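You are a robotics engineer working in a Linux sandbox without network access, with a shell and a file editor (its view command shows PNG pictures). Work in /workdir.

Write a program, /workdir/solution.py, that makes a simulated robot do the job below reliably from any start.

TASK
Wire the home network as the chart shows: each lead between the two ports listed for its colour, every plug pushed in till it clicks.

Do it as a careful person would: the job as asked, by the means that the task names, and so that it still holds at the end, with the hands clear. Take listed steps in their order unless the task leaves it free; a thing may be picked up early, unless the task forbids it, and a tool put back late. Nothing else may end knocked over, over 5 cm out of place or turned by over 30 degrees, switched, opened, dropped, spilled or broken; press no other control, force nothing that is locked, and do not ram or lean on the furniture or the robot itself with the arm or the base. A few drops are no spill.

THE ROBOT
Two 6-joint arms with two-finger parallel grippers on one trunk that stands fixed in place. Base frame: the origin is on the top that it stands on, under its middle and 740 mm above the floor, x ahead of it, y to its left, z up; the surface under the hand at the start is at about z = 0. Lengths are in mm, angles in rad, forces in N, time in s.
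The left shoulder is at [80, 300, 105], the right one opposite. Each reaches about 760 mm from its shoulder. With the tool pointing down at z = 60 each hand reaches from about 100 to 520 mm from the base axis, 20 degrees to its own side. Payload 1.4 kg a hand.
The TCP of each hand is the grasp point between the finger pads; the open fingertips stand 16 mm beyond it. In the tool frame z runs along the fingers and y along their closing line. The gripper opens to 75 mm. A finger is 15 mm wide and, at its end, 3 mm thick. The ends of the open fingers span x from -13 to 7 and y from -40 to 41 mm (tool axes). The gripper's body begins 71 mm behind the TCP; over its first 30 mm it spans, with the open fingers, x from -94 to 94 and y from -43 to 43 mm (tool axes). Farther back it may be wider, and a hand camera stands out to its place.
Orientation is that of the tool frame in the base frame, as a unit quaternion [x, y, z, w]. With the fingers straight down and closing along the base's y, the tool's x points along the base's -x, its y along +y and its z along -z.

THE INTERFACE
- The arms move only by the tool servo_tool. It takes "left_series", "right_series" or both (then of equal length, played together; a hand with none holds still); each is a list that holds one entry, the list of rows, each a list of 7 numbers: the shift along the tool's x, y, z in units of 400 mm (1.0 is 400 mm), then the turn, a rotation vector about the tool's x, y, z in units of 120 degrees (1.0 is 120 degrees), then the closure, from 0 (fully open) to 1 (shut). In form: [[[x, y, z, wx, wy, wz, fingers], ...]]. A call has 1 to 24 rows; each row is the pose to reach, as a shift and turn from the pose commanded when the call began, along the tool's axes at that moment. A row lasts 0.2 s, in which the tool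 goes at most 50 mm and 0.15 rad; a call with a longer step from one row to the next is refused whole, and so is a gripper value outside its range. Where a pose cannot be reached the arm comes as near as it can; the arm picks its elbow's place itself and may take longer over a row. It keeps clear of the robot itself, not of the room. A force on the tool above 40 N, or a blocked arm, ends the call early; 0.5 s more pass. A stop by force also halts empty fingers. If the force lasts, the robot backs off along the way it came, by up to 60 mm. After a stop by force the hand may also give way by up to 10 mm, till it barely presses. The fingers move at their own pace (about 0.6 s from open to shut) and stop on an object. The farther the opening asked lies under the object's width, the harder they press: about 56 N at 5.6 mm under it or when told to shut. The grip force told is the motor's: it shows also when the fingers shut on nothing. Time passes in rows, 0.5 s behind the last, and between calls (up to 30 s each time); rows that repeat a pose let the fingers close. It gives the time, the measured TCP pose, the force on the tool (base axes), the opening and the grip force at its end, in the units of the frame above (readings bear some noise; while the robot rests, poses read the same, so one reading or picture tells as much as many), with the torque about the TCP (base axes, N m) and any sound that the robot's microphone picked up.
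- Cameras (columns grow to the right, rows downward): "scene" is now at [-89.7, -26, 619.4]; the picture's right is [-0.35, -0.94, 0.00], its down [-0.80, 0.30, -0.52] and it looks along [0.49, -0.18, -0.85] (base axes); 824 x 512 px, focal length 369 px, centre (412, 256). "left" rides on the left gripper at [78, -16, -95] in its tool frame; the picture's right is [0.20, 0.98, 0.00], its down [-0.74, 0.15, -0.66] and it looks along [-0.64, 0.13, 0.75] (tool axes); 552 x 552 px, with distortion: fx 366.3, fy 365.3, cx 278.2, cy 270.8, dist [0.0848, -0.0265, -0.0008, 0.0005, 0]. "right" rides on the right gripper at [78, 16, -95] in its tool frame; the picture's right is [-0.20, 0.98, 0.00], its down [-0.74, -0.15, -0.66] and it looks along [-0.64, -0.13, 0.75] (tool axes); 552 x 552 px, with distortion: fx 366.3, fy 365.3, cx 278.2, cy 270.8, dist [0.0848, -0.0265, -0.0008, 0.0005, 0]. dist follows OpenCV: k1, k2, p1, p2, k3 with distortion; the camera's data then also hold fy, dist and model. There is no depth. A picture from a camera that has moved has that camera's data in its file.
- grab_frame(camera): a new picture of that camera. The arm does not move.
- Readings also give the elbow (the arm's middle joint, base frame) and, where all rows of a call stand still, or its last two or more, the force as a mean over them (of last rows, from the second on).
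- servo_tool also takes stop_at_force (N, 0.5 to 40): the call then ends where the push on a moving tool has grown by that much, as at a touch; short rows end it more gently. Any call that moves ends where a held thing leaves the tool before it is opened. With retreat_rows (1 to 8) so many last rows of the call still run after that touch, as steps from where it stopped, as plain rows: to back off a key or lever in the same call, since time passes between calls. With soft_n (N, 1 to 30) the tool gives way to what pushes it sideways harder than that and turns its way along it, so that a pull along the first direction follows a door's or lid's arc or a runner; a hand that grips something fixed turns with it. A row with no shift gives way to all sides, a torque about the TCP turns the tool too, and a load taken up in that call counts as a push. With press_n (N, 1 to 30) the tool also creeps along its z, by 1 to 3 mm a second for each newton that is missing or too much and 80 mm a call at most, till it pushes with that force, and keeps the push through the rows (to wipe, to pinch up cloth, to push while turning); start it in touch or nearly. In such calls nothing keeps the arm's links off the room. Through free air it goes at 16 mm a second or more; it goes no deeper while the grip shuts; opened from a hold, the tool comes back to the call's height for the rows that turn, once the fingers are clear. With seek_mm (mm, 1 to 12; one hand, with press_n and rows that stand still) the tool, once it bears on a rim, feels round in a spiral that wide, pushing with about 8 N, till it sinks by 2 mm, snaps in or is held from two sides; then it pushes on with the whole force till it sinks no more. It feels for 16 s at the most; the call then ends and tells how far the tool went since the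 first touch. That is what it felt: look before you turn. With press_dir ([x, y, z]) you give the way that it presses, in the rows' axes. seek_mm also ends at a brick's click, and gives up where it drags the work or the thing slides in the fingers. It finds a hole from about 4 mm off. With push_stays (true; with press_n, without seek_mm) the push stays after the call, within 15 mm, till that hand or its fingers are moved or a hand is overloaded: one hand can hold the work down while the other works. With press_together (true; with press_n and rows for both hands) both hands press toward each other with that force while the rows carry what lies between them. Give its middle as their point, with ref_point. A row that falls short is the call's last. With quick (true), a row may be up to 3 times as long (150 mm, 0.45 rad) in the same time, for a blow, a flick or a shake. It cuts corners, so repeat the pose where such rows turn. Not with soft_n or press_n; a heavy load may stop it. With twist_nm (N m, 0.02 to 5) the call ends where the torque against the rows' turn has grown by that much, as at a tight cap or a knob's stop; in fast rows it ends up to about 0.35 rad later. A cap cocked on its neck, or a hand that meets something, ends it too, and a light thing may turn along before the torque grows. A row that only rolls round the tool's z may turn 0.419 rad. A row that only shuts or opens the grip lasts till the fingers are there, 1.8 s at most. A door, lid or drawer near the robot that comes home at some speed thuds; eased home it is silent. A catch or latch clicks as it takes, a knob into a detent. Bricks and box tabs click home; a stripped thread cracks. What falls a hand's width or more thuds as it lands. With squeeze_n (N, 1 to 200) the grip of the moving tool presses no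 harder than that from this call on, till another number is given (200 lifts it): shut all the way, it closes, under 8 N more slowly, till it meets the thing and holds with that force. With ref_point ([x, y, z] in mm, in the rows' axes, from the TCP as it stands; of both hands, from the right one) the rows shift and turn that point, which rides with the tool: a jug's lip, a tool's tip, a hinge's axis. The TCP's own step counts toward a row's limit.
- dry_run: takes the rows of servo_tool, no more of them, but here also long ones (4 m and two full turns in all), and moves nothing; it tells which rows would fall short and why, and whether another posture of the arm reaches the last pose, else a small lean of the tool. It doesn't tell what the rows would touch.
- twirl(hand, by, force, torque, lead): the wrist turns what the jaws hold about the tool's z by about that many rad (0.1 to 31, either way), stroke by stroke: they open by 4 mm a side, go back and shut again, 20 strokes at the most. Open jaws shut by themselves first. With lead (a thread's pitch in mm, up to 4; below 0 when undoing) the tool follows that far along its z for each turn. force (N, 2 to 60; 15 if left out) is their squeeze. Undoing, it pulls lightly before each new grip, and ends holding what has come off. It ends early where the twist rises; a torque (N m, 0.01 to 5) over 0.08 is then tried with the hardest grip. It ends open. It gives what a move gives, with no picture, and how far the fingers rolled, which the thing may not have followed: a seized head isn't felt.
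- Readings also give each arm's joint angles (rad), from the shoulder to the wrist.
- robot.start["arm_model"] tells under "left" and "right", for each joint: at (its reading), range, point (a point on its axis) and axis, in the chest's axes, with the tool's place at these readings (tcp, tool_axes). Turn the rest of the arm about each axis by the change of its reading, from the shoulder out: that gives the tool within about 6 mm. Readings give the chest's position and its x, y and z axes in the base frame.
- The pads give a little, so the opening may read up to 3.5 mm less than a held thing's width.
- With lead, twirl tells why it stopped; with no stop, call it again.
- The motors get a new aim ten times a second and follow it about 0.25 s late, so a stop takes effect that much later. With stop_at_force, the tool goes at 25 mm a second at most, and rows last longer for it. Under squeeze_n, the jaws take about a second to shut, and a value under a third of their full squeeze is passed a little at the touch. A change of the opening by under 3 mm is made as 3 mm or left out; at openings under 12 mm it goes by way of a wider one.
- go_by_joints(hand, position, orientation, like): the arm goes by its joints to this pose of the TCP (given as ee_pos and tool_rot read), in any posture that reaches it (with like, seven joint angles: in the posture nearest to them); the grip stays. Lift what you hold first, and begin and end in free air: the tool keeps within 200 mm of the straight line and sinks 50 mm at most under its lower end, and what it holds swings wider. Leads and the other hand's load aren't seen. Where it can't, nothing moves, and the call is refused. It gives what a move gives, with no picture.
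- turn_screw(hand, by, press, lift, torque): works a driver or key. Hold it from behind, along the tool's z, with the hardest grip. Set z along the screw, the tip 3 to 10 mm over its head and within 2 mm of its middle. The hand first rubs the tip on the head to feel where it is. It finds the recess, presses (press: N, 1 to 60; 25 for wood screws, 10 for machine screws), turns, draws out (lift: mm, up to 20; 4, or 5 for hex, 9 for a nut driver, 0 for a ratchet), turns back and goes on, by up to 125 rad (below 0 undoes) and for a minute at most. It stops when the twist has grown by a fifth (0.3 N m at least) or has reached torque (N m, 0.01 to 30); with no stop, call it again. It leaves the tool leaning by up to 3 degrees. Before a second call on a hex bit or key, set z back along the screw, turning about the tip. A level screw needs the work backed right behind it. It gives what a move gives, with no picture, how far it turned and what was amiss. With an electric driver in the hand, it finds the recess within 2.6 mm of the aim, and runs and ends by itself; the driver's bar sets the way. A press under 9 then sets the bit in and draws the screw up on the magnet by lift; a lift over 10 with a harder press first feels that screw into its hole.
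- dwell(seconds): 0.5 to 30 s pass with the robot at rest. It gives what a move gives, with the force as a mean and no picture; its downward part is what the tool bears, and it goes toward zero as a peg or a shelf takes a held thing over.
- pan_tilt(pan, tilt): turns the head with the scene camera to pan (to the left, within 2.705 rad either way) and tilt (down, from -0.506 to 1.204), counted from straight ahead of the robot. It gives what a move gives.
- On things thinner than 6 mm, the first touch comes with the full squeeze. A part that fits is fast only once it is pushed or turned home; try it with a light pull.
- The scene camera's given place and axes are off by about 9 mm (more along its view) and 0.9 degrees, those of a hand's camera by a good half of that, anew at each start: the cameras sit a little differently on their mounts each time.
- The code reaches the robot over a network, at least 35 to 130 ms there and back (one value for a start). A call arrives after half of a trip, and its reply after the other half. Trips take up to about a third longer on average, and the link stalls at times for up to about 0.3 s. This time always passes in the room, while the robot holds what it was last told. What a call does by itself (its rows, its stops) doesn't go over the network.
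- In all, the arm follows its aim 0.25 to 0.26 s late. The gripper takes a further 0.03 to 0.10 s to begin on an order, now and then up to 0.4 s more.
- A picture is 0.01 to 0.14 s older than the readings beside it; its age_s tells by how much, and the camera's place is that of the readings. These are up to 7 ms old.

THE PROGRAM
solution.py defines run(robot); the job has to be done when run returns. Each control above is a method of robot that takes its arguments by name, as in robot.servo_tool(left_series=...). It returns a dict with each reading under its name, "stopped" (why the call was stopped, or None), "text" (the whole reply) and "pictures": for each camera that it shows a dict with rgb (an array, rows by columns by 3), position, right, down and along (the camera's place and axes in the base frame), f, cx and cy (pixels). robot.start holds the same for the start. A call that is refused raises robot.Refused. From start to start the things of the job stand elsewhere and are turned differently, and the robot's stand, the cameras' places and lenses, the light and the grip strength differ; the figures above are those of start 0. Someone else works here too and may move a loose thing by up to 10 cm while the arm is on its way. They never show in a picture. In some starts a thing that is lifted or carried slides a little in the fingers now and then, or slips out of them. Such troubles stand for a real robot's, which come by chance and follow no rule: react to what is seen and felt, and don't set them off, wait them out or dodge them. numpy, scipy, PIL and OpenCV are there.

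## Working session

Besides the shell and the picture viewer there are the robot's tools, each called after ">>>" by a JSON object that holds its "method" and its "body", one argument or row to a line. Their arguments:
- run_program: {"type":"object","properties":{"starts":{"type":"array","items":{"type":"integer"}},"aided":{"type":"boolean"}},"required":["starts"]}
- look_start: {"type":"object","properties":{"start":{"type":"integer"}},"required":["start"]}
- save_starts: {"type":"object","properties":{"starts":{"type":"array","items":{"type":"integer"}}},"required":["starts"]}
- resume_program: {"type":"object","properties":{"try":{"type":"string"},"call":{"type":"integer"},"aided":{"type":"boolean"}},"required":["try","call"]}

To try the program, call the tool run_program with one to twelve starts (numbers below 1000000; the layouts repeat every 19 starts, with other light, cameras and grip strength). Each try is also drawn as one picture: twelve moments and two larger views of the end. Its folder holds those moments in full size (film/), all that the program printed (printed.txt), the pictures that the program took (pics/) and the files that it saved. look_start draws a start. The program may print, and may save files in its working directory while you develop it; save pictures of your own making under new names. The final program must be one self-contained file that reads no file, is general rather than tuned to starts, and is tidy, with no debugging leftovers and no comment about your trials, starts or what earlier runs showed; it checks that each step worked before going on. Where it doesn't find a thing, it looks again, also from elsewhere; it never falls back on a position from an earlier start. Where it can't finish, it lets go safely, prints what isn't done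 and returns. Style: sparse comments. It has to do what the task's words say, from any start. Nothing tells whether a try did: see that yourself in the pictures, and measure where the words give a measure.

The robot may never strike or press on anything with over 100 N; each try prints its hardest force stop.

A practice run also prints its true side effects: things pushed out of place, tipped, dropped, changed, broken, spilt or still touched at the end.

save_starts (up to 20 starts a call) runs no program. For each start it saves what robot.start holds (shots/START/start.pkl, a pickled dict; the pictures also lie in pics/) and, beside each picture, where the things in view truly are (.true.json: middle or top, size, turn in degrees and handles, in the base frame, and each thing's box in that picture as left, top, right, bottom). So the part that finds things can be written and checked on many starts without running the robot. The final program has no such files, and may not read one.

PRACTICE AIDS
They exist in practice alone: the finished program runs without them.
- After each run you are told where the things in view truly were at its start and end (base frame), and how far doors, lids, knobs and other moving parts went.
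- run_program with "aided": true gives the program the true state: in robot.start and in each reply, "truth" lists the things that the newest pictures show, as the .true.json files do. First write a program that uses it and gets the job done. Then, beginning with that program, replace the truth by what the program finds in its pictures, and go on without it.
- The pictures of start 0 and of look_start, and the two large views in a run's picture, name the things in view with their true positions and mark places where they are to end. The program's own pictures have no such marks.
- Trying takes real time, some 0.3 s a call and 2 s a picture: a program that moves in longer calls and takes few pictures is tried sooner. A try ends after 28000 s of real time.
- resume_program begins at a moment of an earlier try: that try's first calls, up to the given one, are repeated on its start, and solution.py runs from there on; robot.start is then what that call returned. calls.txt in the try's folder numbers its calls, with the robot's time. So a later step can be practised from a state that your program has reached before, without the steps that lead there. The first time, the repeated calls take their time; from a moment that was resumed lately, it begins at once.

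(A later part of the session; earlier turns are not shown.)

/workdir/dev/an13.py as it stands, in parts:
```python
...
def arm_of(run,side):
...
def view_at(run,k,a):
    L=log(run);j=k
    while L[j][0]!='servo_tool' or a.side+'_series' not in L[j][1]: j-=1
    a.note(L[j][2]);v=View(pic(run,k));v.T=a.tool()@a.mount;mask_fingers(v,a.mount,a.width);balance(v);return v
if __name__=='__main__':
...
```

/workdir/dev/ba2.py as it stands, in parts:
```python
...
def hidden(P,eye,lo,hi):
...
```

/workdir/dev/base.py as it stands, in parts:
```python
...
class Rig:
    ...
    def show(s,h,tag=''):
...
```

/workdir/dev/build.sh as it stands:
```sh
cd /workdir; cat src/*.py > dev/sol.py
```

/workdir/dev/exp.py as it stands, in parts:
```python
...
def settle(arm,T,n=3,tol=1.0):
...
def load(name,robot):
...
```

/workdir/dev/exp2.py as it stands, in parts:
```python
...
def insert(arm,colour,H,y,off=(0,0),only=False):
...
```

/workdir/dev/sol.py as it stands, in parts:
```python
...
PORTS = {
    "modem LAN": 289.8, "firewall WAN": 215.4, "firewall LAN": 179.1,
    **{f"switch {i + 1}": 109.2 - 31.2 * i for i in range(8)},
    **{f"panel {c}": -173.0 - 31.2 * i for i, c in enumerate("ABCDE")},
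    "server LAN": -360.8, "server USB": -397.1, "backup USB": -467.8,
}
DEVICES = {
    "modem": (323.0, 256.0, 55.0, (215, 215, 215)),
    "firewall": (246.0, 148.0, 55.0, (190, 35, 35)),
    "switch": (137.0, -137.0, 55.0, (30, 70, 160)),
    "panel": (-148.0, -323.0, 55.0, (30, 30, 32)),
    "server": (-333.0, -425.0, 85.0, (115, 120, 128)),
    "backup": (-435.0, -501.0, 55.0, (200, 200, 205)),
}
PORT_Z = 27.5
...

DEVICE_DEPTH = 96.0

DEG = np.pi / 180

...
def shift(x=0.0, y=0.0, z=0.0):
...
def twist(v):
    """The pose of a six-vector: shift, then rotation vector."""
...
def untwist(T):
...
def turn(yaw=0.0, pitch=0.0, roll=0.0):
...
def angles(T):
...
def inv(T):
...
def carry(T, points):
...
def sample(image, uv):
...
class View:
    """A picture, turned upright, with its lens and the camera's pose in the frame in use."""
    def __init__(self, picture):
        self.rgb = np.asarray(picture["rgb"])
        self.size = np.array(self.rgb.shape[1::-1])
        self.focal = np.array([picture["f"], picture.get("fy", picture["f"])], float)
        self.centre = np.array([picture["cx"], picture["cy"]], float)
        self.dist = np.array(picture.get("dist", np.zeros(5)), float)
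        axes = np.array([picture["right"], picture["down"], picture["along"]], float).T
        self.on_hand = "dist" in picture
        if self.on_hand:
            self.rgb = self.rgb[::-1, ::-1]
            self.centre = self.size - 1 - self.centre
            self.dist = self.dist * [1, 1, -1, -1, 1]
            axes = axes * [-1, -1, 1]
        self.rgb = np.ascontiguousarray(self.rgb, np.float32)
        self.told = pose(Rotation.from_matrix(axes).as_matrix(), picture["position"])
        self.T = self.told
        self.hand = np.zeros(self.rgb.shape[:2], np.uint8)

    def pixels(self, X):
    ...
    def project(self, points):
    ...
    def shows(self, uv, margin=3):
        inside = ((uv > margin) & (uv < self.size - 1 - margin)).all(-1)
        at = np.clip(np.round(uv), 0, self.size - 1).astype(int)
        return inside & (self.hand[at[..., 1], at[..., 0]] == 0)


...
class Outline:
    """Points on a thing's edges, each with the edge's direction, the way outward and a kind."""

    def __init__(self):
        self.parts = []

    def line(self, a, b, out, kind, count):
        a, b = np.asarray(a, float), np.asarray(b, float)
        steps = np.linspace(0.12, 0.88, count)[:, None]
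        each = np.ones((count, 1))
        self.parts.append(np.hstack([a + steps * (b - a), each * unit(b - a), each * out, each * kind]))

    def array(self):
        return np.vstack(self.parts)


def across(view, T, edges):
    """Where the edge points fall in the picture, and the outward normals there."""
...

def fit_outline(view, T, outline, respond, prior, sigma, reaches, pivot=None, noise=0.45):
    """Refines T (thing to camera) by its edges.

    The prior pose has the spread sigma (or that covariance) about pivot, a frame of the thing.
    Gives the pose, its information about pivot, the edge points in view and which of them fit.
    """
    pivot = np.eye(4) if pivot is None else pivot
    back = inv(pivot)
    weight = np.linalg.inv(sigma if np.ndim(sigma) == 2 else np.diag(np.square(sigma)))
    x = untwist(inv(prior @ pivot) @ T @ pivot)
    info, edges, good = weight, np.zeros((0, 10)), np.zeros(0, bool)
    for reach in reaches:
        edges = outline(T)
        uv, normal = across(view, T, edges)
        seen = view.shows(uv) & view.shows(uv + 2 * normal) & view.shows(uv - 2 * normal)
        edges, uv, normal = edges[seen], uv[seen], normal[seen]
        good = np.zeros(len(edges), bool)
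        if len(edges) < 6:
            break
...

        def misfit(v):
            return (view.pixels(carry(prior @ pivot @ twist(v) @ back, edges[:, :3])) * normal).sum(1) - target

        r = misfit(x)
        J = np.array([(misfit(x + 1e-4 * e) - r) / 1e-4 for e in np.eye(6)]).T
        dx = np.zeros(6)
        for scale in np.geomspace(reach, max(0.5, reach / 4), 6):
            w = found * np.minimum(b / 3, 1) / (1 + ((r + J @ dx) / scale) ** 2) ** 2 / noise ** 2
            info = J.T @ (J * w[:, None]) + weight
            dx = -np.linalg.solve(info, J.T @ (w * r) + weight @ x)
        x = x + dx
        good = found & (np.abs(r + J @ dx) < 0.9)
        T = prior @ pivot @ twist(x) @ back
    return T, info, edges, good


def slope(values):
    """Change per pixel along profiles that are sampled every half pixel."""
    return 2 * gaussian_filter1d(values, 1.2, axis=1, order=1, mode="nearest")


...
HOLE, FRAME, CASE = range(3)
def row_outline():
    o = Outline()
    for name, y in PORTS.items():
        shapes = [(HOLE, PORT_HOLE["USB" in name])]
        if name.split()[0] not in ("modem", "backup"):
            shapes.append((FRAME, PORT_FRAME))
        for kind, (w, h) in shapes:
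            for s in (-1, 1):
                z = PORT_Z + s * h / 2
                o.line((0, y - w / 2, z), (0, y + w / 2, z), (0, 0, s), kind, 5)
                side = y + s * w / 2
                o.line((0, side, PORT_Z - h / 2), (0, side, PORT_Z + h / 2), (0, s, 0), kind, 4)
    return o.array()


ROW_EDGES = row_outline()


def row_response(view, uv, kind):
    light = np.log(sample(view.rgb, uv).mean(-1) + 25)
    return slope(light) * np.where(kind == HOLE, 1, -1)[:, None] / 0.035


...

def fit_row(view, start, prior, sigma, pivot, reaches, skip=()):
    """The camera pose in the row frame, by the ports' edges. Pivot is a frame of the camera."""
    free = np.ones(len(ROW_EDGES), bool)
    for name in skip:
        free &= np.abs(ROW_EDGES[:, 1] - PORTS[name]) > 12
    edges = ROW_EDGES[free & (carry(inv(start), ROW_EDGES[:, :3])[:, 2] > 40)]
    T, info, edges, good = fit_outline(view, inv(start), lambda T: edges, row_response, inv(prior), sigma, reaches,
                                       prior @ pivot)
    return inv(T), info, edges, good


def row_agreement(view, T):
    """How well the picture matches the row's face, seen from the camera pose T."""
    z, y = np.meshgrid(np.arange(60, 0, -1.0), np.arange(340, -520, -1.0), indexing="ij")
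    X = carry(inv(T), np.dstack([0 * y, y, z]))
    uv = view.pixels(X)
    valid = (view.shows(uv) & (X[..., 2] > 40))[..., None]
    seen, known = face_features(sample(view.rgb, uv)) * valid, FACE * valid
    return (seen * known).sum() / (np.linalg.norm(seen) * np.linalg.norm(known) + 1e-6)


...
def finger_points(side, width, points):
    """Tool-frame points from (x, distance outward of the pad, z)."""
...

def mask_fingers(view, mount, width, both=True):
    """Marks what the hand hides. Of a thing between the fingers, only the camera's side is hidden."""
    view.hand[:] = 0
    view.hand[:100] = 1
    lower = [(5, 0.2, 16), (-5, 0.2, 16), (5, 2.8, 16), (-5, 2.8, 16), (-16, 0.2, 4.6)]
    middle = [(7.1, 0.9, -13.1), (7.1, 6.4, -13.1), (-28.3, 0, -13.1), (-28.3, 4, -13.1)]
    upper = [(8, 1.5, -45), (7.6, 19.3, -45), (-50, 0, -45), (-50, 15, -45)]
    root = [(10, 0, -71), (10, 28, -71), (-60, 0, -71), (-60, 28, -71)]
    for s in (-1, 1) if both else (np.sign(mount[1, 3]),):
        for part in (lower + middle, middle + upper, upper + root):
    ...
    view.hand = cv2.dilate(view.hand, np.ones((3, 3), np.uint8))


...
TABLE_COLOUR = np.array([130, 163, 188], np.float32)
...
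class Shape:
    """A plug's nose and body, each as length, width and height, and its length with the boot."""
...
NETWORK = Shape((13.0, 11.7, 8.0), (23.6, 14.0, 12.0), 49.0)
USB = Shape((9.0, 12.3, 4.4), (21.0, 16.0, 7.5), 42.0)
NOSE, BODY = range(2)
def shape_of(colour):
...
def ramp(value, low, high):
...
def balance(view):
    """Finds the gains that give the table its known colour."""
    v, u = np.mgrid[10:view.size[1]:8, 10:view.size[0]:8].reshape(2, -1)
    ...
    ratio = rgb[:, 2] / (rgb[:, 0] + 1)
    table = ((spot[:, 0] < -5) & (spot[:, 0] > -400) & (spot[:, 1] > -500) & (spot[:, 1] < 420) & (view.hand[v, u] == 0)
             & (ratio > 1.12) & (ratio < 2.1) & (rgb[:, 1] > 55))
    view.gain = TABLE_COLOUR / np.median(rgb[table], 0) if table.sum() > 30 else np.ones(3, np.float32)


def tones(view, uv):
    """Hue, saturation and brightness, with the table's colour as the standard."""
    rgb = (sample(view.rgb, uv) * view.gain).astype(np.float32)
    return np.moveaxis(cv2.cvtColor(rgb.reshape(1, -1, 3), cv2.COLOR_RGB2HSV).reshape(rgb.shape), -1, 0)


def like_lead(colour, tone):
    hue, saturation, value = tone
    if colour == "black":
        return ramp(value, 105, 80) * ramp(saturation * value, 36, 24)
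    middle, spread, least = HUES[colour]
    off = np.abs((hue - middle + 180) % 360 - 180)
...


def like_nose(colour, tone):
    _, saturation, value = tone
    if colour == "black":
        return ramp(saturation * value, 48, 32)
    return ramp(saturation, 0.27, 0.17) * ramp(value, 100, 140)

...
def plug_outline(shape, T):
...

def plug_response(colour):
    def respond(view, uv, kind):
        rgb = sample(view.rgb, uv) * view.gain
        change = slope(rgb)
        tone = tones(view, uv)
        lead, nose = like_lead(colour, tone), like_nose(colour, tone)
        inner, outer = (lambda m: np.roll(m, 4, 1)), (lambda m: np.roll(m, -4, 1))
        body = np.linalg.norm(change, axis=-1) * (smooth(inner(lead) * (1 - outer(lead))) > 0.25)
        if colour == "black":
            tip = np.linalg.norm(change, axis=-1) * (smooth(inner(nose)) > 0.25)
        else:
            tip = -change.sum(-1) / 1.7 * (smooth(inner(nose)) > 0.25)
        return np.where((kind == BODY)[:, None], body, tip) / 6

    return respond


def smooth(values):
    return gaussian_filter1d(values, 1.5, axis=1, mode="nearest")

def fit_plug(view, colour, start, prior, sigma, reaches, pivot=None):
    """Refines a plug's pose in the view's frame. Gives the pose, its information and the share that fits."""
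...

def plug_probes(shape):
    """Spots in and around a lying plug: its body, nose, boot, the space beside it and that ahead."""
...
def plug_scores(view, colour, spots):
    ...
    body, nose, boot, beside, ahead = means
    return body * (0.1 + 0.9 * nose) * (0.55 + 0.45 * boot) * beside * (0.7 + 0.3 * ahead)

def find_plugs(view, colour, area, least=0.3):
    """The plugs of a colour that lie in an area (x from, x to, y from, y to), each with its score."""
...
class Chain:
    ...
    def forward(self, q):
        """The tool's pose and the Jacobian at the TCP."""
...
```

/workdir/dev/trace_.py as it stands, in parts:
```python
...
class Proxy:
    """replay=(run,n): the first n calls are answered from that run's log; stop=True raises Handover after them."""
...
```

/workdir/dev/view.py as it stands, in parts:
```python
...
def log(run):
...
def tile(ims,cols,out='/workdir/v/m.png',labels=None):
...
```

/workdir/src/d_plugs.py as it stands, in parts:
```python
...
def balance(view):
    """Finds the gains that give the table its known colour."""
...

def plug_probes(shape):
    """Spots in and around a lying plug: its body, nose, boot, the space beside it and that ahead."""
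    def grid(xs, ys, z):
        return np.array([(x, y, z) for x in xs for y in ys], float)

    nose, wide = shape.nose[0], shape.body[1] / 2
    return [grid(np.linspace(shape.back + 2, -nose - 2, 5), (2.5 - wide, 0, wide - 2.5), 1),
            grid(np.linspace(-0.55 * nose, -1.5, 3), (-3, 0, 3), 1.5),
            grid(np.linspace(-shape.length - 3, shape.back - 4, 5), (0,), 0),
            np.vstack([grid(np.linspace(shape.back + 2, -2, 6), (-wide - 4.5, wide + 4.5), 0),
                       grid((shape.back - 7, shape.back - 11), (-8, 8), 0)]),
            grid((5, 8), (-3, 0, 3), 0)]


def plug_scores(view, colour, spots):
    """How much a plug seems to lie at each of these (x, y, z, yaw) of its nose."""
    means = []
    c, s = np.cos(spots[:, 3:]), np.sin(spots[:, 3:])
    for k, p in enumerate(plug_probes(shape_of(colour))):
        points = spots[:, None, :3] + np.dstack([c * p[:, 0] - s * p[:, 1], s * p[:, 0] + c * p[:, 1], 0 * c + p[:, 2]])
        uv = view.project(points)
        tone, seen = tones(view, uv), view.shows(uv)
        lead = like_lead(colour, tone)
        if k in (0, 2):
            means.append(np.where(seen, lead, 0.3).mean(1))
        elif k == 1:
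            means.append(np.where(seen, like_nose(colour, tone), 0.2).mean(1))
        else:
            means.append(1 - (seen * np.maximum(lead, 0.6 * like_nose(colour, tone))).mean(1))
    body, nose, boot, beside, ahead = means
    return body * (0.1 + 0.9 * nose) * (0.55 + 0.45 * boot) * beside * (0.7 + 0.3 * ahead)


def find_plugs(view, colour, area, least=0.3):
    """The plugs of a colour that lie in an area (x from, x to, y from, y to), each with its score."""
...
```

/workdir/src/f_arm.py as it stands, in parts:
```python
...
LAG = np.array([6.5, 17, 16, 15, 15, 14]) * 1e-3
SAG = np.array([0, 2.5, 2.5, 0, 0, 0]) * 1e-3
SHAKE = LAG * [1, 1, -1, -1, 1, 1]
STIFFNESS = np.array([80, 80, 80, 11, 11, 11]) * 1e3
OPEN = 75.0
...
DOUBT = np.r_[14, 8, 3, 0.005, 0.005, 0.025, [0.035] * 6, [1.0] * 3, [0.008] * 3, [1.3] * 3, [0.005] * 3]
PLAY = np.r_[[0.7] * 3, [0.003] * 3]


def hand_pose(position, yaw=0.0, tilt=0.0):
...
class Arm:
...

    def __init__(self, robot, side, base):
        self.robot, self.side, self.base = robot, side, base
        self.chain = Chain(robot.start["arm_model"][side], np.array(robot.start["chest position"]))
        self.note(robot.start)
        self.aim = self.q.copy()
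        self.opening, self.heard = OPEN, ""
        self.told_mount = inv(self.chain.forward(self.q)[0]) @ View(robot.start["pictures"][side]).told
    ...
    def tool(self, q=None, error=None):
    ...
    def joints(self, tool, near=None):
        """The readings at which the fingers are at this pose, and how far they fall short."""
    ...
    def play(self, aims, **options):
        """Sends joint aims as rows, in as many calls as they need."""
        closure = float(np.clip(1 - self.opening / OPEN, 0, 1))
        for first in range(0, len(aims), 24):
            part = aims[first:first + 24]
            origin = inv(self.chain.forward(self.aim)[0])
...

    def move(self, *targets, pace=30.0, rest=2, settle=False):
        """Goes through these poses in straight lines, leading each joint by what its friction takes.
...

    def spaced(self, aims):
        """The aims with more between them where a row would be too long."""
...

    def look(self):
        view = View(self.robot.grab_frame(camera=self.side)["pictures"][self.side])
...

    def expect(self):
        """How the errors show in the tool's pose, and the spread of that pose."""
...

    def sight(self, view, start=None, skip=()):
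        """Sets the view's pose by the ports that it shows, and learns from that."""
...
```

View /workdir/v/m.png

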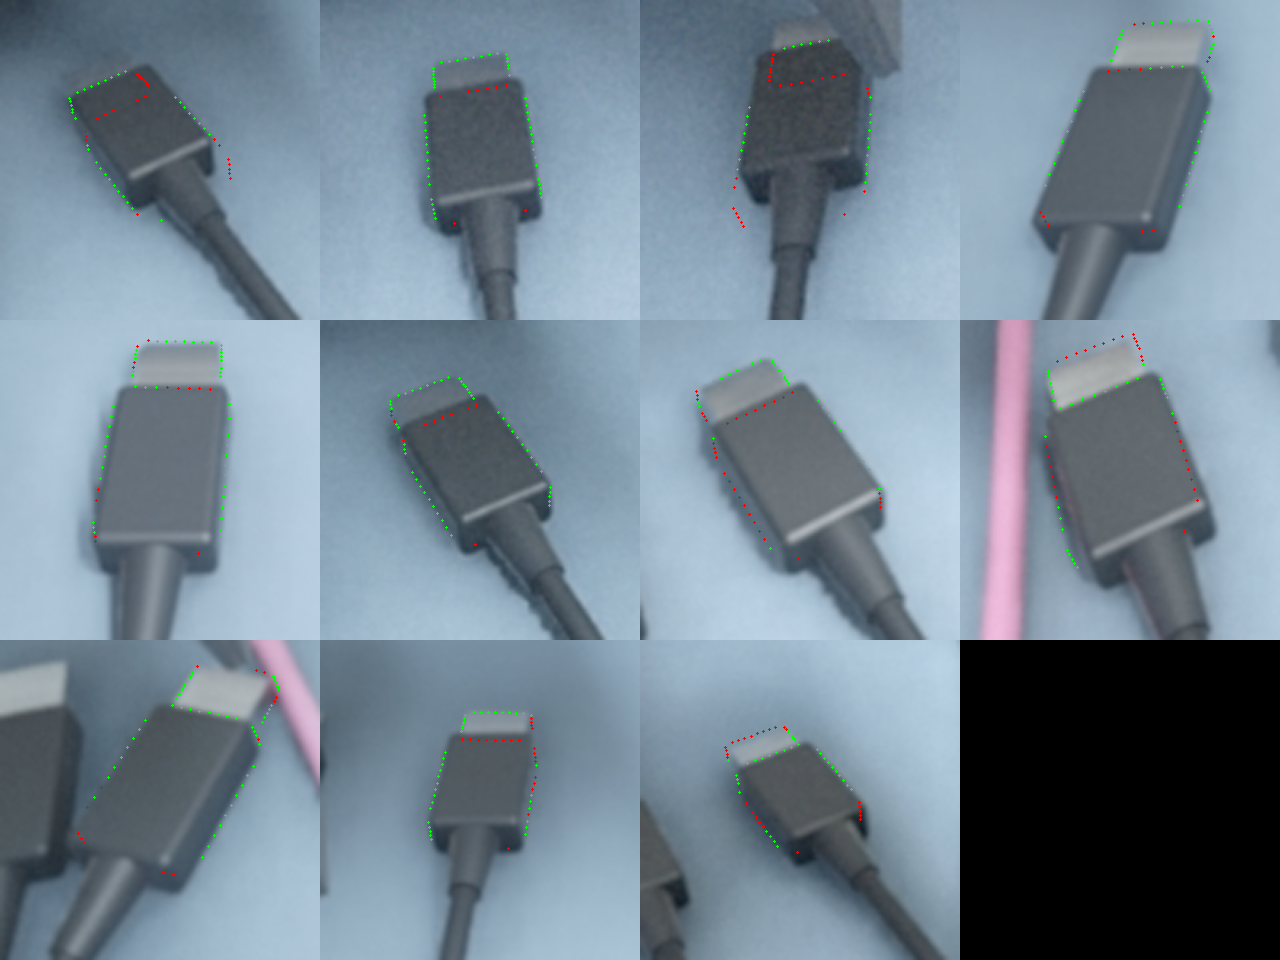

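```bash
cd /workdir; cp -r src dev/src_old1; python3 - <<'E'
import re
def sub(f,a,b):
    s=open(f).read();assert a in s,(f,a);open(f,'w').write(s.replace(a,b))
f='src/a_geom.py'
sub(f,'''    "modem": (323.0, 256.0, 55.0, (215, 215, 215)),
    "firewall": (246.0, 148.0, 55.0, (190, 35, 35)),
    "switch": (137.0, -137.0, 55.0, (30, 70, 160)),
    "panel": (-148.0, -323.0, 55.0, (30, 30, 32)),
    "server": (-333.0, -425.0, 85.0, (115, 120, 128)),
    "backup": (-435.0, -501.0, 55.0, (200, 200, 205)),''','''    "modem": (322.8, 256.0, 54.4, (215, 215, 215)),
    "firewall": (245.9, 147.9, 54.4, (190, 35, 35)),
    "switch": (137.7, -138.0, 54.3, (30, 70, 160)),
    "panel": (-148.3, -322.6, 54.3, (30, 30, 32)),
    "server": (-332.9, -425.0, 83.2, (115, 120, 128)),
    "backup": (-435.6, -499.0, 54.1, (200, 200, 205)),''')
sub(f,'''
DEVICE_DEPTH = 96.0
''','')
sub(f,'self.hand = np.zeros','self.hidden = np.zeros')
sub(f,'''        return inside & (self.hand[at[..., 1], at[..., 0]] == 0)
''','''        return inside & (self.hidden[at[..., 1], at[..., 0]] == 0)

    def hide(self, X):
        """Marks what lies behind the hull of these points, given in the camera's frame."""
        if X[:, 2].min() > 10:
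            hull = cv2.convexHull(np.round(np.clip(self.pixels(X), -4000, 4000)).astype(np.int32))
            cv2.fillConvexPoly(self.hidden, hull, 1)
            cv2.polylines(self.hidden, [hull], True, 1, 2)
''')
f='src/b_edges.py'
sub(f,'pivot=None, noise=0.45):','pivot):')
sub(f,'''    pivot = np.eye(4) if pivot is None else pivot
    back''','''    back''')
sub(f,'''/ scale) ** 2) ** 2 / noise ** 2''','''/ scale) ** 2) ** 2 / edges[:, 10] ** 2''')
sub(f,'np.zeros((0, 10))','np.zeros((0, 11))')
sub(f,'''    """Points on a thing's edges, each with the edge's direction, the way outward and a kind."""''','''    """Points on a thing's edges, each with the edge's direction, the way outward, a kind and a spread in pixels."""''')
sub(f,'def line(self, a, b, out, kind, count):','def line(self, a, b, out, kind, count, spread=0.45):')
sub(f,'each * out, each * kind]))','each * [*out, kind, spread]]))')
sub(f,'''def slope(values):''','''def best_shift(view, T, edges, respond, reach):
    """T, shifted across the picture by up to so many pixels to where its edges show best."""
    uv, normal = across(view, T, edges)
    seen = view.shows(uv)
    if seen.sum() < 6:
        return T
    edges, uv, normal = edges[seen], uv[seen], normal[seen]
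    far = np.ceil(1.5 * reach) + 3
    steps = np.arange(-far, far + 0.01, 0.5)
    strength = np.tanh(respond(view, uv[:, None] + normal[:, None] * steps[:, None], edges[:, 9].astype(int)) / 3)
    strength = gaussian_filter1d(np.maximum(strength, 0), 2, axis=1) / edges[:, 10:]
    moves = np.mgrid[-reach:reach + 1, -reach:reach + 1].reshape(2, -1).T
    at = np.round(2 * (normal @ moves.T + far)).astype(int)
    score = np.take_along_axis(strength, at, 1).sum(0) * (1 - 0.12 * (moves ** 2).sum(1) / reach ** 2)
    return shift(*moves[score.argmax()] * np.median(carry(T, edges[:, :3])[:, 2]) / view.focal) @ T


def slope(values):''')
sub(f,'''(0, s, 0), kind, 4)
    return o.array()''','''(0, s, 0), kind, 4)
    for left, right, height, _ in DEVICES.values():
        count = int((left - right) / 9)
        o.line((0, left + 3, height), (0, right - 3, height), (0, 0, 1), CASE, count, 2.0)
        o.line((0, left + 3, 1), (0, right - 3, 1), (0, 0, -1), CASE, count, 2.0)
        o.line((0, left, 0), (0, left, height), (0, 1, 0), CASE, 7, 1.5)
        o.line((0, right, 0), (0, right, height), (0, -1, 0), CASE, 7, 1.5)
    return o.array()''')
sub(f,'''    light = np.log(sample(view.rgb, uv).mean(-1) + 25)
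    return slope(light) * np.where(kind == HOLE, 1, -1)[:, None] / 0.035''','''    rgb = sample(view.rgb, uv)
    port = slope(np.log(rgb.mean(-1) + 25)) * np.where(kind == HOLE, 1, -1)[:, None]
    return np.where((kind == CASE)[:, None], np.linalg.norm(slope(np.log(rgb + 25)), axis=-1) / 1.4, port) / 0.035''')
s=open(f).read()
a=s.index('def fit_row(');b=s.index('def row_agreement')
s=s[:a]+'''def fit_row(view, start, prior, sigma, pivot, reaches, search=0):
    """The camera pose in the row frame, by the row's edges. Pivot is a frame of the camera."""
    near = carry(inv(start), ROW_EDGES[:, :3])[:, 2] > 40
    sideways = (start[1, 3] - ROW_EDGES[:, 1]) * ROW_EDGES[:, 7] > 0
    edges = ROW_EDGES[near & ~(sideways & (ROW_EDGES[:, 9] == CASE))]
    T = best_shift(view, inv(start), edges, row_response, search) if search else inv(start)
    T, info, edges, good = fit_outline(view, T, lambda T: edges, row_response, inv(prior), sigma, reaches, prior @ pivot)
    return inv(T), info, good[edges[:, 9] != CASE], good[edges[:, 9] == CASE]


'''+s[b:]
open(f,'w').write(s)
f='src/c_fingers.py'
s=open(f).read()
a=s.index('def mask_fingers')
s=s[:a]+'''def hide_fingers(view, mount, width, both=True):
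    """Marks what the hand hides. Of a thing between the fingers, only the camera's side is hidden."""
    view.hidden[:] = 0
    view.hidden[:100] = 1
    lower = [(5, 0.2, 16), (-5, 0.2, 16), (5, 2.8, 16), (-5, 2.8, 16), (-16, 0.2, 4.6)]
    middle = [(7.1, 0.9, -13.1), (7.1, 6.4, -13.1), (-28.3, 0, -13.1), (-28.3, 4, -13.1)]
    upper = [(8, 1.5, -45), (7.6, 19.3, -45), (-50, 0, -45), (-50, 15, -45)]
    root = [(10, 0, -71), (10, 28, -71), (-60, 0, -71), (-60, 28, -71)]
    for s in (-1, 1) if both else (np.sign(mount[1, 3]),):
        for part in (lower + middle, middle + upper, upper + root):
            view.hide(carry(inv(mount), finger_points(s, width, part)))
'''
open(f,'w').write(s)
f='src/d_plugs.py'
sub(f,'view.hand[v, u]','view.hidden[v, u]')
sub(f,'''    view.gain = TABLE_COLOUR / np.median(rgb[table], 0) if table.sum() > 30 else np.ones(3, np.float32)
''','''    view.gain = TABLE_COLOUR / np.median(rgb[table], 0) if table.sum() > 30 else np.ones(3, np.float32)
    light = np.where(view.hidden, 170, np.minimum(view.rgb[..., 2] * view.gain[2], 195)).astype(np.float32)
    size = 71 if view.on_hand else 17
    around = cv2.morphologyEx(cv2.blur(light, (3, 3)), cv2.MORPH_CLOSE, np.ones((size, size), np.uint8))
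    view.shade = (light / (around + 1)).astype(np.float32)
''')
sub(f,'"""Finds the gains that give the table its known colour."""','"""Finds the gains that give the table its known colour, and each pixel\'s brightness against its surroundings."""')
sub(f,'''    """Hue, saturation and brightness, with the table's colour as the standard."""''','''    """Hue, saturation, brightness and shade, with the table's colour as the standard."""''')
sub(f,'''    return np.moveaxis(cv2.cvtColor(rgb.reshape(1, -1, 3), cv2.COLOR_RGB2HSV).reshape(rgb.shape), -1, 0)''','''    hsv = cv2.cvtColor(rgb.reshape(1, -1, 3), cv2.COLOR_RGB2HSV).reshape(rgb.shape)
    return (*np.moveaxis(hsv, -1, 0), sample(view.shade, uv))''')
sub(f,'''    hue, saturation, value = tone
    if colour == "black":
        return ramp(value, 105, 80) * ramp(saturation * value, 36, 24)''','''    hue, saturation, value, shade = tone
    if colour == "black":
        return ramp(shade, 0.62, 0.5) * ramp(saturation * value, 36, 26) * ramp(value, 125, 100)''')
sub(f,'''def like_nose(colour, tone):
    _, saturation, value = tone
    if colour == "black":
        return ramp(saturation * value, 48, 32)
''','''def like_nose(tone):
    _, saturation, value, _ = tone
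''')
sub(f,'USB = Shape((9.0, 12.3, 4.4), (21.0, 16.0, 7.5), 42.0)','USB = Shape((9.0, 12.0, 4.5), (24.0, 16.0, 8.0), 45.0)')
s=open(f).read()
a=s.index('def plug_response');b=s.index('def smooth')
s=s[:a]+'''def plug_response(colour):
    def respond(view, uv, kind):
        rgb = sample(view.rgb, uv) * view.gain
        if colour == "black":
            change = slope(np.log(rgb.mean(-1) + 20)) / 0.025
            return np.where((kind == BODY)[:, None], change, np.abs(change))
        change = slope(rgb)
        tone = tones(view, uv)
        lead, nose = like_lead(colour, tone), like_nose(tone)
        body = np.linalg.norm(change, axis=-1) * (smooth(np.roll(lead, 4, 1) * (1 - np.roll(lead, -4, 1))) > 0.25)
        tip = -change.sum(-1) / 1.7 * (smooth(np.roll(nose, 4, 1)) > 0.25)
        return np.where((kind == BODY)[:, None], body, tip) / 6

    return respond


'''+s[b:]
a=s.index('def fit_plug');b=s.index('def plug_probes')
s=s[:a]+'''def fit_plug(view, colour, start, prior, sigma, reaches, search=0):
    """Refines a plug's pose in the view's frame. Gives the pose, its information and which edge points fit."""
    shape, respond, back = shape_of(colour), plug_response(colour), inv(view.T)
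    T = back @ start
    if search:
        T = best_shift(view, T, plug_outline(shape, T), respond, search)
    T, info, _, good = fit_outline(view, T, lambda T: plug_outline(shape, T), respond, back @ prior, sigma, reaches,
                                   shift(-22))
    return view.T @ T, info, good


'''+s[b:]
s=s.replace('like_nose(colour, tone)','like_nose(tone)')
s=s.replace('''    return body * (0.1 + 0.9 * nose)''','''    if colour == "black":
        return body * (0.2 + 0.8 * boot) * beside * (0.3 + 0.7 * ahead)
    return body * (0.1 + 0.9 * nose)''')
open(f,'w').write(s)
E
sed -i 's/mask_fingers/hide_fingers/g; s/\.hand\b/.hidden/g' src/f_arm.py dev/an13.py dev/ov.py dev/exp*.py; sh dev/build.sh; cd dev
cat > an16.py <<'E'
from an13 import *
import sol
data=[]
for s,k in [(s,k) for s in (0,3,13,14,23,8) for k in (20,22,25)]:
    run=f'024_start{s}';a=arm_of(run,'right')
    v=view_at(run,k,a);v.T,_,g,c=fit_row(v,v.T,v.T,[3,3,3,.015,.015,.015],inv(a.mount),[5,3,2,1.5],12)
    F=find_plugs(v,'black',(-260,0,-500,-250),0.2);print(s,k,g.sum(),len(g),c.sum(),len(c),[(round(float(sc),2),*np.round(f6(T)[[0,1,3]]).astype(int).tolist()) for sc,T in F])
    if k>20:data+=[(v,T) for sc,T in F if sc>.6]
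pickle.dump(data,open('/tmp/usb.pkl','wb'))
from scipy.optimize import minimize
def cost(p):
    sol.USB=Shape(p[:3],p[3:6],45.);return -sum(fit_plug(v,'black',shift(0,0,p[5]/2-T[2,3])@T,shift(0,0,p[5]/2-T[2,3])@T,(4,4,.5,.02,.02,.15),(5,3,2,1.5),8)[2].mean() for v,T in data)/len(data)
p=np.array([9,12,4.5,24,16,8.])
for rep in range(2):
  for j,st in((3,.5),(4,.3),(5,.4),(0,.6),(1,.3)):
    c=[cost(p+np.eye(6)[j]*st*d) for d in(-2,-1,0,1,2)];p[j]+=st*(np.argmin(c)-2);print(j,np.round(c,3)*100,p)
E
python3 an16.py
```

```text
0 20 172 186 47 61 [(1.0, -37, -359, 20), (1.0, -50, -322, 18), (0.76, -104, -332, -178), (0.74, -91, -370, -180), (0.67, -111, -387, -158)]
0 22 83 90 28 37 [(1.0, -43, -361, 19), (0.97, -58, -337, 3), (0.81, -114, -337, 174), (0.73, -47, -321, 32), (0.7, -96, -386, -143), (0.63, -120, -383, -165)]
0 25 108 109 34 41 [(1.0, -37, -360, 20), (0.89, -94, -342, -147), (0.72, -34, -351, -166), (0.66, -47, -306, -159), (0.6, -20, -308, -117)]
3 20 167 182 53 62 [(1.0, -57, -366, -2), (0.95, -51, -324, 3), (0.75, -113, -358, 165)]
3 22 84 90 27 37 [(0.94, -65, -366, 0), (0.91, -102, -343, -164)]
3 25 101 102 32 38 [(1.0, -56, -366, -1), (1.0, -57, -326, 0), (0.69, -35, -351, -161), (0.68, -45, -306, -153), (0.55, -11, -297, -108), (0.55, -25, -310, -117)]
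13 20 144 175 51 71 [(0.26, -82, -329, -26)]
13 22 78 88 36 42 [(1.0, -96, -368, -13), (0.73, -97, -321, -3), (0.72, -50, -291, -30), (0.32, -18, -265, -39)]
13 25 103 108 33 39 [(1.0, -87, -330, -15), (1.0, -94, -368, -15), (0.71, -33, -351, -167), (0.7, -49, -312, -153), (0.61, 5, -297, 0), (0.46, -27, -262, 157)]
14 20 175 179 55 69 [(0.99, -48, -375, 14), (0.78, -57, -329, 27), (0.69, -102, -392, -151), (0.67, -113, -340, 176)]
14 22 88 90 22 36 [(1.0, -56, -375, 14), (0.99, -63, -341, 9), (0.77, -54, -333, 23), (0.74, -111, -384, -180), (0.73, -120, -346, -180)]
14 25 97 97 29 39 [(1.0, -49, -375, 15), (0.97, -73, -316, -163), (0.92, -63, -336, 16), (0.79, -20, -283, -145), (0.72, -36, -350, -167), (0.69, -20, -290, 37)]
23 20 136 166 44 57 [(1.0, -84, -335, 15), (0.96, -76, -367, 16), (0.58, -53, -311, 177), (0.55, -36, -270, -177), (0.52, -17, -279, -106), (0.48, -38, -320, -148), (0.3, -18, -287, 120)]
23 22 78 90 34 36 [(1.0, -78, -367, 19), (0.82, -94, -337, 17), (0.74, -133, -380, -176), (0.67, -53, -328, 4), (0.67, -76, -327, 27), (0.66, -71, -301, -15)]
23 25 90 100 38 43 [(1.0, -87, -337, 16), (1.0, -74, -368, 17), (0.9, -64, -313, -160), (0.75, -7, -302, 0), (0.74, -42, -346, -167)]
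8 20 168 217 35 66 []
8 22 72 86 30 40 [(0.85, -130, -300, -1), (0.78, -138, -332, -24), (0.67, -54, -331, 39), (0.62, -186, -309, -160)]
8 25 73 87 36 45 [(0.87, -39, -292, -143), (0.65, -27, -284, -144), (0.58, -73, -321, -150), (0.57, -160, -339, -110), (0.57, -145, -279, 85), (0.55, -25, -342, -162), (0.48, -25, -361, -132), (0.45, 6, -390, -72)]
3 [-52.2 -52.7 -52.2 -52.9 -53.2] [ 9.  12.   4.5 25.  16.   8. ]
4 [-54.2 -53.5 -53.2 -52.  -49.3] [ 9.  12.   4.5 25.  15.4  8. ]
5 [-50.7 -53.1 -54.2 -52.8 -53. ] [ 9.  12.   4.5 25.  15.4  8. ]
0 [-54.3 -54.1 -54.2 -52.3 -50.2] [ 7.8 12.   4.5 25.  15.4  8. ]
1 [-52.7 -53.9 -54.3 -53.5 -53.4] [ 7.8 12.   4.5 25.  15.4  8. ]
3 [-54.8 -54.5 -54.3 -52.6 -53.1] [ 7.8 12.   4.5 24.  15.4  8. ]
4 [-52.8 -54.5 -54.8 -54.3 -53.5] [ 7.8 12.   4.5 24.  15.4  8. ]
5 [-54.  -55.  -54.8 -54.8 -54.4] [ 7.8 12.   4.5 24.  15.4  7.6]
0 [-52.5 -53.5 -55.  -53.4 -52.8] [ 7.8 12.   4.5 24.  15.4  7.6]
1 [-52.9 -54.2 -55.  -54.4 -53.8] [ 7.8 12.   4.5 24.  15.4  7.6]
```

```bash
cd /workdir/dev; cat > an17.py <<'E'
from an13 import *
ims=[]
for s,k in [(0,25),(3,22),(14,25),(8,22)]:
    run=f'024_start{s}';a=arm_of(run,'right')
    v=view_at(run,k,a);uv=np.dstack(np.meshgrid(np.arange(552.),np.arange(552.)))
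    l=like_lead('black',tones(v,uv));im=np.clip((v.rgb*v.gain/255)**.7*255,0,255)[...,::-1].astype(np.uint8).copy()
    m=im.copy();m[...,2]=np.maximum(m[...,2],l*255)
    for cc in cv2.findContours(v.hidden,cv2.RETR_LIST,cv2.CHAIN_APPROX_NONE)[0]: cv2.polylines(m,[cc],True,(0,255,255),1)
    ims.append(cv2.resize(m,None,fx=.75,fy=.75,interpolation=cv2.INTER_AREA))
tile(ims,4)
E
python3 an17.py
```

```text
(no output)
```

View /workdir/v/m.png

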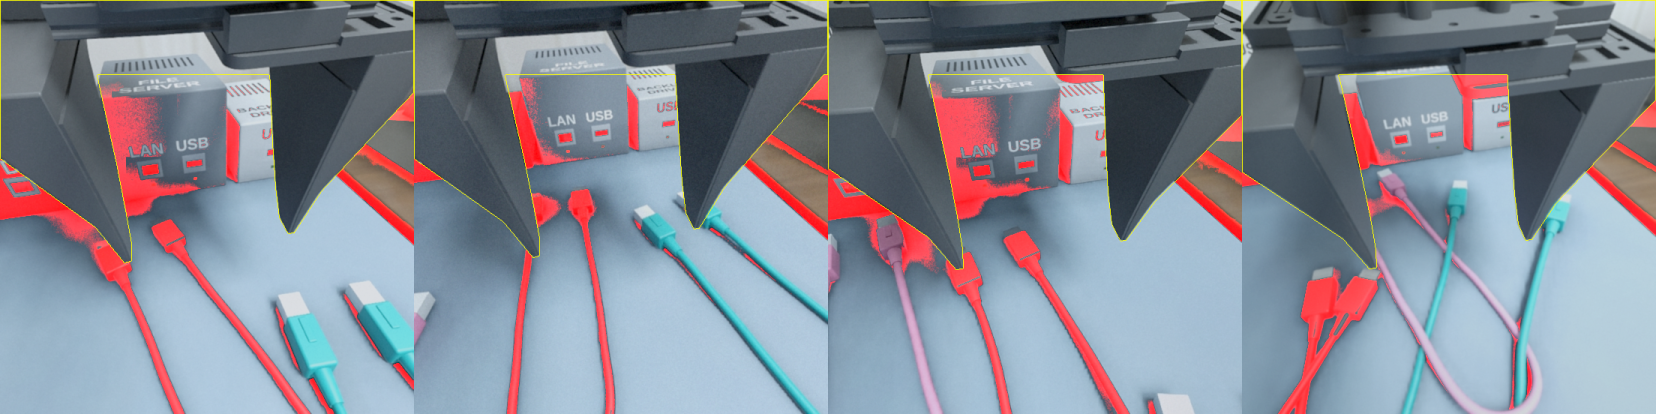

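```bash
cd /workdir; python3 - <<'E'
def sub(f,a,b):
    s=open(f).read();assert a in s,(f,a);open(f,'w').write(s.replace(a,b))
f='src/d_plugs.py'
sub(f,'light = np.where(view.hidden, 170, np.minimum(view.rgb[..., 2] * view.gain[2], 195)).astype(np.float32)','light = np.minimum(view.rgb[..., 2] * view.gain[2], 195).astype(np.float32)')
sub(f,'ramp(shade, 0.62, 0.5) * ramp(saturation * value, 36, 26) * ramp(value, 125, 100)','ramp(shade, 0.6, 0.46) * ramp(saturation * value, 32, 22) * ramp(value, 125, 100)')
sub(f,'USB = Shape((9.0, 12.0, 4.5), (24.0, 16.0, 8.0), 45.0)','USB = Shape((8.5, 12.0, 4.5), (24.0, 15.6, 7.8), 45.0)')
s=open(f).read()
a=s.index('def plug_probes');b=s.index('def find_plugs')
s=s[:a]+'''def plug_probes(shape):
    """Spots in and around a lying plug: its body, boot and nose, and the space beside them and ahead."""
    def grid(xs, ys, z):
        return np.array([(x, y, z) for x in xs for y in ys], float)

    nose, wide = shape.nose[0], shape.body[1] / 2
    return [grid(np.linspace(shape.back + 2, -nose - 2, 5), (2.2 - wide, 0, wide - 2.2), 1),
            grid(np.linspace(-shape.length - 3, shape.back - 4, 5), (0,), 0),
            grid(np.linspace(-0.55 * nose, -1.5, 3), (-3, 0, 3), 1.5),
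            grid(np.linspace(shape.back + 2, -2, 6), (-wide - 4.5, wide + 4.5), 0),
            grid(shape.back - np.array([7, 10, 13]), (-7, 7), 0),
            grid((5, 8, 11), (-2, 0, 2), 0)]


def plug_scores(view, colour, spots):
    """How much a plug seems to lie at each of these (x, y, z, yaw) of its nose."""
    means = []
    c, s = np.cos(spots[:, 3:]), np.sin(spots[:, 3:])
    for k, p in enumerate(plug_probes(shape_of(colour))):
        points = spots[:, None, :3] + np.dstack([c * p[:, 0] - s * p[:, 1], s * p[:, 0] + c * p[:, 1], 0 * c + p[:, 2]])
        uv = view.project(points)
        tone, seen = tones(view, uv), view.shows(uv)
        lead, white = like_lead(colour, tone), like_nose(tone) * (colour != "black")
        like = lead if k < 2 else white if k == 2 else 1 - np.maximum(lead, 0.6 * white)
        means.append(np.where(seen, like, 0.3 if k < 3 else 0.8).mean(1))
    body, boot, nose, beside, neck, ahead = means
    if colour == "black":
        return body ** 2 * (0.2 + 0.8 * boot) * (0.2 + 0.8 * beside) * (0.4 + 0.6 * neck) * (0.2 + 0.8 * ahead ** 2)
    return body * (0.1 + 0.9 * nose) * (0.55 + 0.45 * boot) * (0.25 + 0.75 * beside) * (0.7 + 0.3 * neck) * (0.7 + 0.3 * ahead)


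'''+s[b:]
open(f,'w').write(s)
E
sh dev/build.sh; cd dev; sed -i '/^from scipy.optimize/,$d' an16.py; python3 an16.py
```

```text
0 20 172 186 47 61 [(0.99, -50, -320, 22), (0.97, -36, -360, 16), (0.45, -88, -382, -144), (0.39, -100, -345, -144)]
0 22 83 90 28 37 [(1.0, -42, -361, 17), (0.76, -57, -334, 6), (0.42, -98, -387, -144), (0.35, -123, -386, -162)]
0 25 108 109 34 41 [(1.0, -37, -360, 19), (0.88, -56, -321, 24), (0.42, -30, -343, 174)]
3 20 167 182 53 62 [(1.0, -58, -365, -2), (0.85, -53, -326, 0), (0.23, -126, -361, -177)]
3 22 84 90 27 37 [(1.0, -63, -365, 1), (0.49, -108, -339, -171), (0.39, -54, -339, -9)]
3 25 101 102 32 38 [(1.0, -57, -366, 0), (0.84, -61, -322, 6), (0.56, -25, -351, -153), (0.43, -17, -291, -144)]
13 20 144 175 51 71 []
13 22 78 88 36 42 [(1.0, -97, -367, -13), (0.24, -99, -324, -12)]
13 25 103 108 33 39 [(1.0, -84, -328, -13), (1.0, -93, -368, -14), (0.62, -54, -303, -174), (0.48, -38, -311, -147), (0.37, -6, -328, 99)]
14 20 175 179 55 69 [(0.98, -48, -375, 14), (0.65, -59, -336, 21), (0.32, -102, -392, -151)]
14 22 88 90 22 36 [(1.0, -53, -376, 13), (0.93, -65, -339, 14), (0.34, -115, -383, 177)]
14 25 97 97 29 39 [(1.0, -46, -375, 15), (0.58, -61, -336, 15), (0.51, -99, -394, -153), (0.47, -17, -286, -141), (0.41, -27, -343, 171), (0.34, -61, -311, -157)]
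23 20 136 166 44 57 [(0.98, -84, -335, 14), (0.92, -76, -368, 14), (0.35, -16, -279, -105), (0.29, 3, -333, -84)]
23 22 78 90 34 36 [(1.0, -80, -368, 19), (0.81, -95, -337, 16)]
23 25 90 100 38 43 [(1.0, -87, -337, 16), (1.0, -74, -368, 17), (0.64, -30, -346, -159), (0.59, -65, -305, -174)]
8 20 168 217 35 66 []
8 22 72 86 30 40 [(0.9, -131, -297, 3), (0.76, -140, -332, -27), (0.45, -186, -308, -162), (0.2, -203, -314, -157)]
8 25 73 87 36 45 [(0.59, -23, -344, -157), (0.27, -157, -334, -108), (0.25, -146, -279, 86), (0.2, -28, -296, 24)]
```

```bash
cd /workdir; python3 - <<'E'
f='src/f_arm.py'
s=open(f).read()
s=s.replace('''    def __init__(self, robot, side, base):
        self.robot, self.side, self.base = robot, side, base
''','''    def __init__(self, robot, side, base, plugged):
        self.robot, self.side, self.base, self.plugged = robot, side, base, plugged
''')
s=s.replace('''self.opening, self.heard = OPEN, ""''','''self.opening, self.heard, self.stopped = OPEN, "", False
        self.held, self.colour = None, None''')
s=s.replace('''                self.aim = self.q.copy()
                return False''','''                self.aim, self.stopped = self.q.copy(), True
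                return False''')
a=s.index('    def move(self');b=s.index('    def spaced')
s=s[:a]+'''    def path(self, *legs):
        """Joint aims for straight legs, each a pose and its mm a row, leading each joint by what its friction takes.

        Gives the aims, and the angles that the joints should then have.
        """
        here, q = self.tool(), self.q
        lead = np.clip(self.aim - q + SAG, -LAG, LAG)
        aims, run = [], np.zeros(6)
        for target, pace in legs:
            way, spin = target[:3, 3] - here[:3, 3], untwist(inv(here) @ target)[3:]
            count = int(max(np.linalg.norm(way) / pace, np.linalg.norm(spin) / min(0.09, pace / 200))) + 1
            for k in np.arange(1, count + 1) / count:
                step = self.joints(shift(*k * way) @ here @ twist(np.r_[0, 0, 0, k * spin]), q)[0]
                run = np.where(run * (step - q) < 0, 0, run) + step - q
                lead = np.where(np.abs(run) > 0.002, np.sign(run) * LAG, lead)
                aims.append(np.clip(step + lead - SAG, *self.chain.limits.T))
                q = step
            here = target
        return aims, q

    def move(self, *targets, pace=30.0, rest=2, settle=False):
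        """Goes through these poses. To settle, a fading shake lets the joints slip to the middle of their friction's band."""
        aims, q = self.path(*[(target, pace) for target in targets])
        if settle:
            aims += [q - SAG + SHAKE * a * (-1) ** k for k, a in enumerate(np.linspace(1.9, 0.7, 8))] + [q - SAG]
        else:
            aims += aims[-1:] * rest
        return self.play(aims)

    def regain(self):
        """After a stop the robot's aim is not known. In free air, it is where the joints settle."""
        self.stopped = False
        self.play([self.aim + SHAKE * a * (-1) ** k for k, a in enumerate(np.linspace(2.2, 0.6, 12))] + [self.aim] * 2)
        self.aim = self.q - SAG

    def bearing(self, q, wrench):
        """How far the aims lie off the angles q for the held plug to press with this force and torque at its nose."""
        T, J = self.chain.forward(q + self.error[6:12])
        nose = T[:3, :3] @ self.held[:3]
        force, torque = nose[:, :3] @ wrench[:3], nose[:, :3] @ wrench[3:]
        return J.T @ np.r_[force, np.cross(nose[:, 3], force) + torque] / STIFFNESS

'''+s[b:]
s=s.replace('''        closure = float(np.clip(1 - self.opening / OPEN, 0, 1))
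''','''        closure = float(np.clip(1 - self.opening / OPEN, 0, 1))
        aims = self.spaced(aims)
''')
a=s.index('    def look(self');b=s.index('    def expect')
s=s[:a]+'''    def picture(self):
        view = View(self.robot.grab_frame(camera=self.side)["pictures"][self.side])
        view.T = self.tool() @ self.mount
        hide_fingers(view, self.mount, self.width)
        balance(view)
        return view

    def look(self, learn=True):
        """A picture from the hand, placed by the ports where they show."""
        view = self.picture()
        for port, colour in self.plugged.items():
            hide_plug(view, colour, seat(port, shape_of(colour).nose[0]))
        clear = view.hidden.copy()
        if self.held is not None:
            hide_plug(view, self.colour, self.tool() @ self.held)
        view.placed = self.sight(view, learn)
        view.hidden = clear
        return view

'''+s[b:]
a=s.index('    def sight(self')
s=s[:a]+'''    def sight(self, view, learn=True, start=None):
        """Sets the view's pose by the ports that it shows, and learns from that unless the arm is strained."""
        H, spread = self.expect()
        view.T = self.tool() @ self.mount
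        loose = spread if learn else spread + np.diag(STRAIN ** 2)
        T, info, ports, cases = fit_row(view, view.T if start is None else start, view.T, loose, inv(self.mount),
                                        [4, 3, 2, 1.5], 13 if start is None else 4)
        if ports.sum() < max(8, 0.45 * len(ports)) or ports.sum() + cases.sum() < 24:
            return False
        if learn:
            gain = self.doubt @ H.T @ np.linalg.inv(spread)
            self.error = self.error + gain @ untwist(inv(self.tool()) @ T @ inv(self.mount))
            self.doubt = self.doubt - gain @ (spread - np.linalg.inv(info)) @ gain.T
        view.T = T
        return True
'''
s=s.replace('''PLAY = np.r_[[0.7] * 3, [0.003] * 3]
''','''PLAY = np.r_[[0.7] * 3, [0.003] * 3]
STRAIN = np.r_[[2.0] * 3, [0.008] * 3]
''')
open(f,'w').write(s)
f='src/d_plugs.py'
s=open(f).read()
s+='''

def seat(port, depth):
    """A plug's pose at this depth in a port."""
    return shift(depth, PORTS[port], PORT_Z + 0.4)


def corners(box):
    return np.array([(x, y, z) for x in box[:, 0] for y in box[:, 1] for z in box[:, 2]])


def hide_plug(view, colour, plug):
    shape = shape_of(colour)
    for box in (shape.body_box, shape.boot_box):
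        view.hide(carry(inv(view.T) @ plug, corners(box)))
'''
open(f,'w').write(s)
E
sh dev/build.sh
cat > solution.py <<'E'
import sys
sys.path.insert(0,'/workdir/dev')
from exp3 import *
def run(robot):
    robot=Proxy(robot)
    arm,H,base=load('b',robot);arm.heard='';arm.plugged={};arm.held=H;arm.colour='red';arm.stopped=False
    P=arm.tool()@H
    arm.move(shift(P[0,3]-3,P[1,3],27.5)@turn(angles(P)[0])@inv(H),pace=15,rest=0)
    lean=np.zeros(2);W=lambda *w:np.array(w,float)
    def seen(port,learn):
        v=arm.look(learn);return f6(inv(seat(port,0))@v.T@inv(arm.mount)@arm.held),v
    for n,port in enumerate(['firewall LAN','switch 1','switch 3','switch 2','switch 4','switch 5','switch 3','switch 1','firewall WAN','modem LAN']):
        to=lambda x,l=(0,0):seat(port,x)@shift(0,*l)@inv(arm.held)
        arm.move(shift(0,0,20)@to(-25),to(-10),pace=20)
        p,v=seen(port,True);G=v.T@inv(arm.mount);hide_fingers(v,arm.mount,arm.width,False)
        P,info,good=fit_plug(v,'red',G@arm.held,G@arm.held,(.5,.5,.5,.02,.02,.02),(4,3,2,1.5));d=untwist(inv(arm.held)@inv(G)@P);arm.held=inv(G)@P
        print(port,v.placed,'at',p[:3],'dH',d[:3],good.sum(),len(good))
        l=lean.copy()
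        for k in range(4):
            aims,q=arm.path(*([(to(-7,l),4)] if k else []),(to(3.5,l),2.5))
            a=aims[-1];aims+=[a]+[a+arm.bearing(q,W(F,0,0,0,0,0)) for F in(1.5,3.5,3.5)]
            arm.play(aims);p,v=seen(port,False)
            print('   ',k,v.placed,'lean',l,'cam',p[:3],'model',f6(inv(seat(port,0))@arm.tool()@arm.held)[:3])
            if p[0]>1.5:break
            if k==0 and n%2:
                aims=[];q=arm.joints(to(0))[0];last=arm.q
                for i in range(22):
                    r=0.4+2.2*i/21;ph=i*.9
                    b=arm.bearing(q,W(3.5,0,0,0,0,0));g=arm.joints(to(0,(2.6*r*np.cos(ph),2.6*r*np.sin(ph))))[0]
                    aims.append(g+b-SAG+LAG*np.clip((g-last)/.003,-1,1));last=g
                arm.play(aims+[q+b-SAG]*2);p2,v=seen(port,False);print('    spiral',p2[:3])
            l=l-p[1:3]*.9
        lean+=.5*(l-lean)
        arm.move(to(-12),pace=5,rest=0)
E
```

```text
(no output)
```

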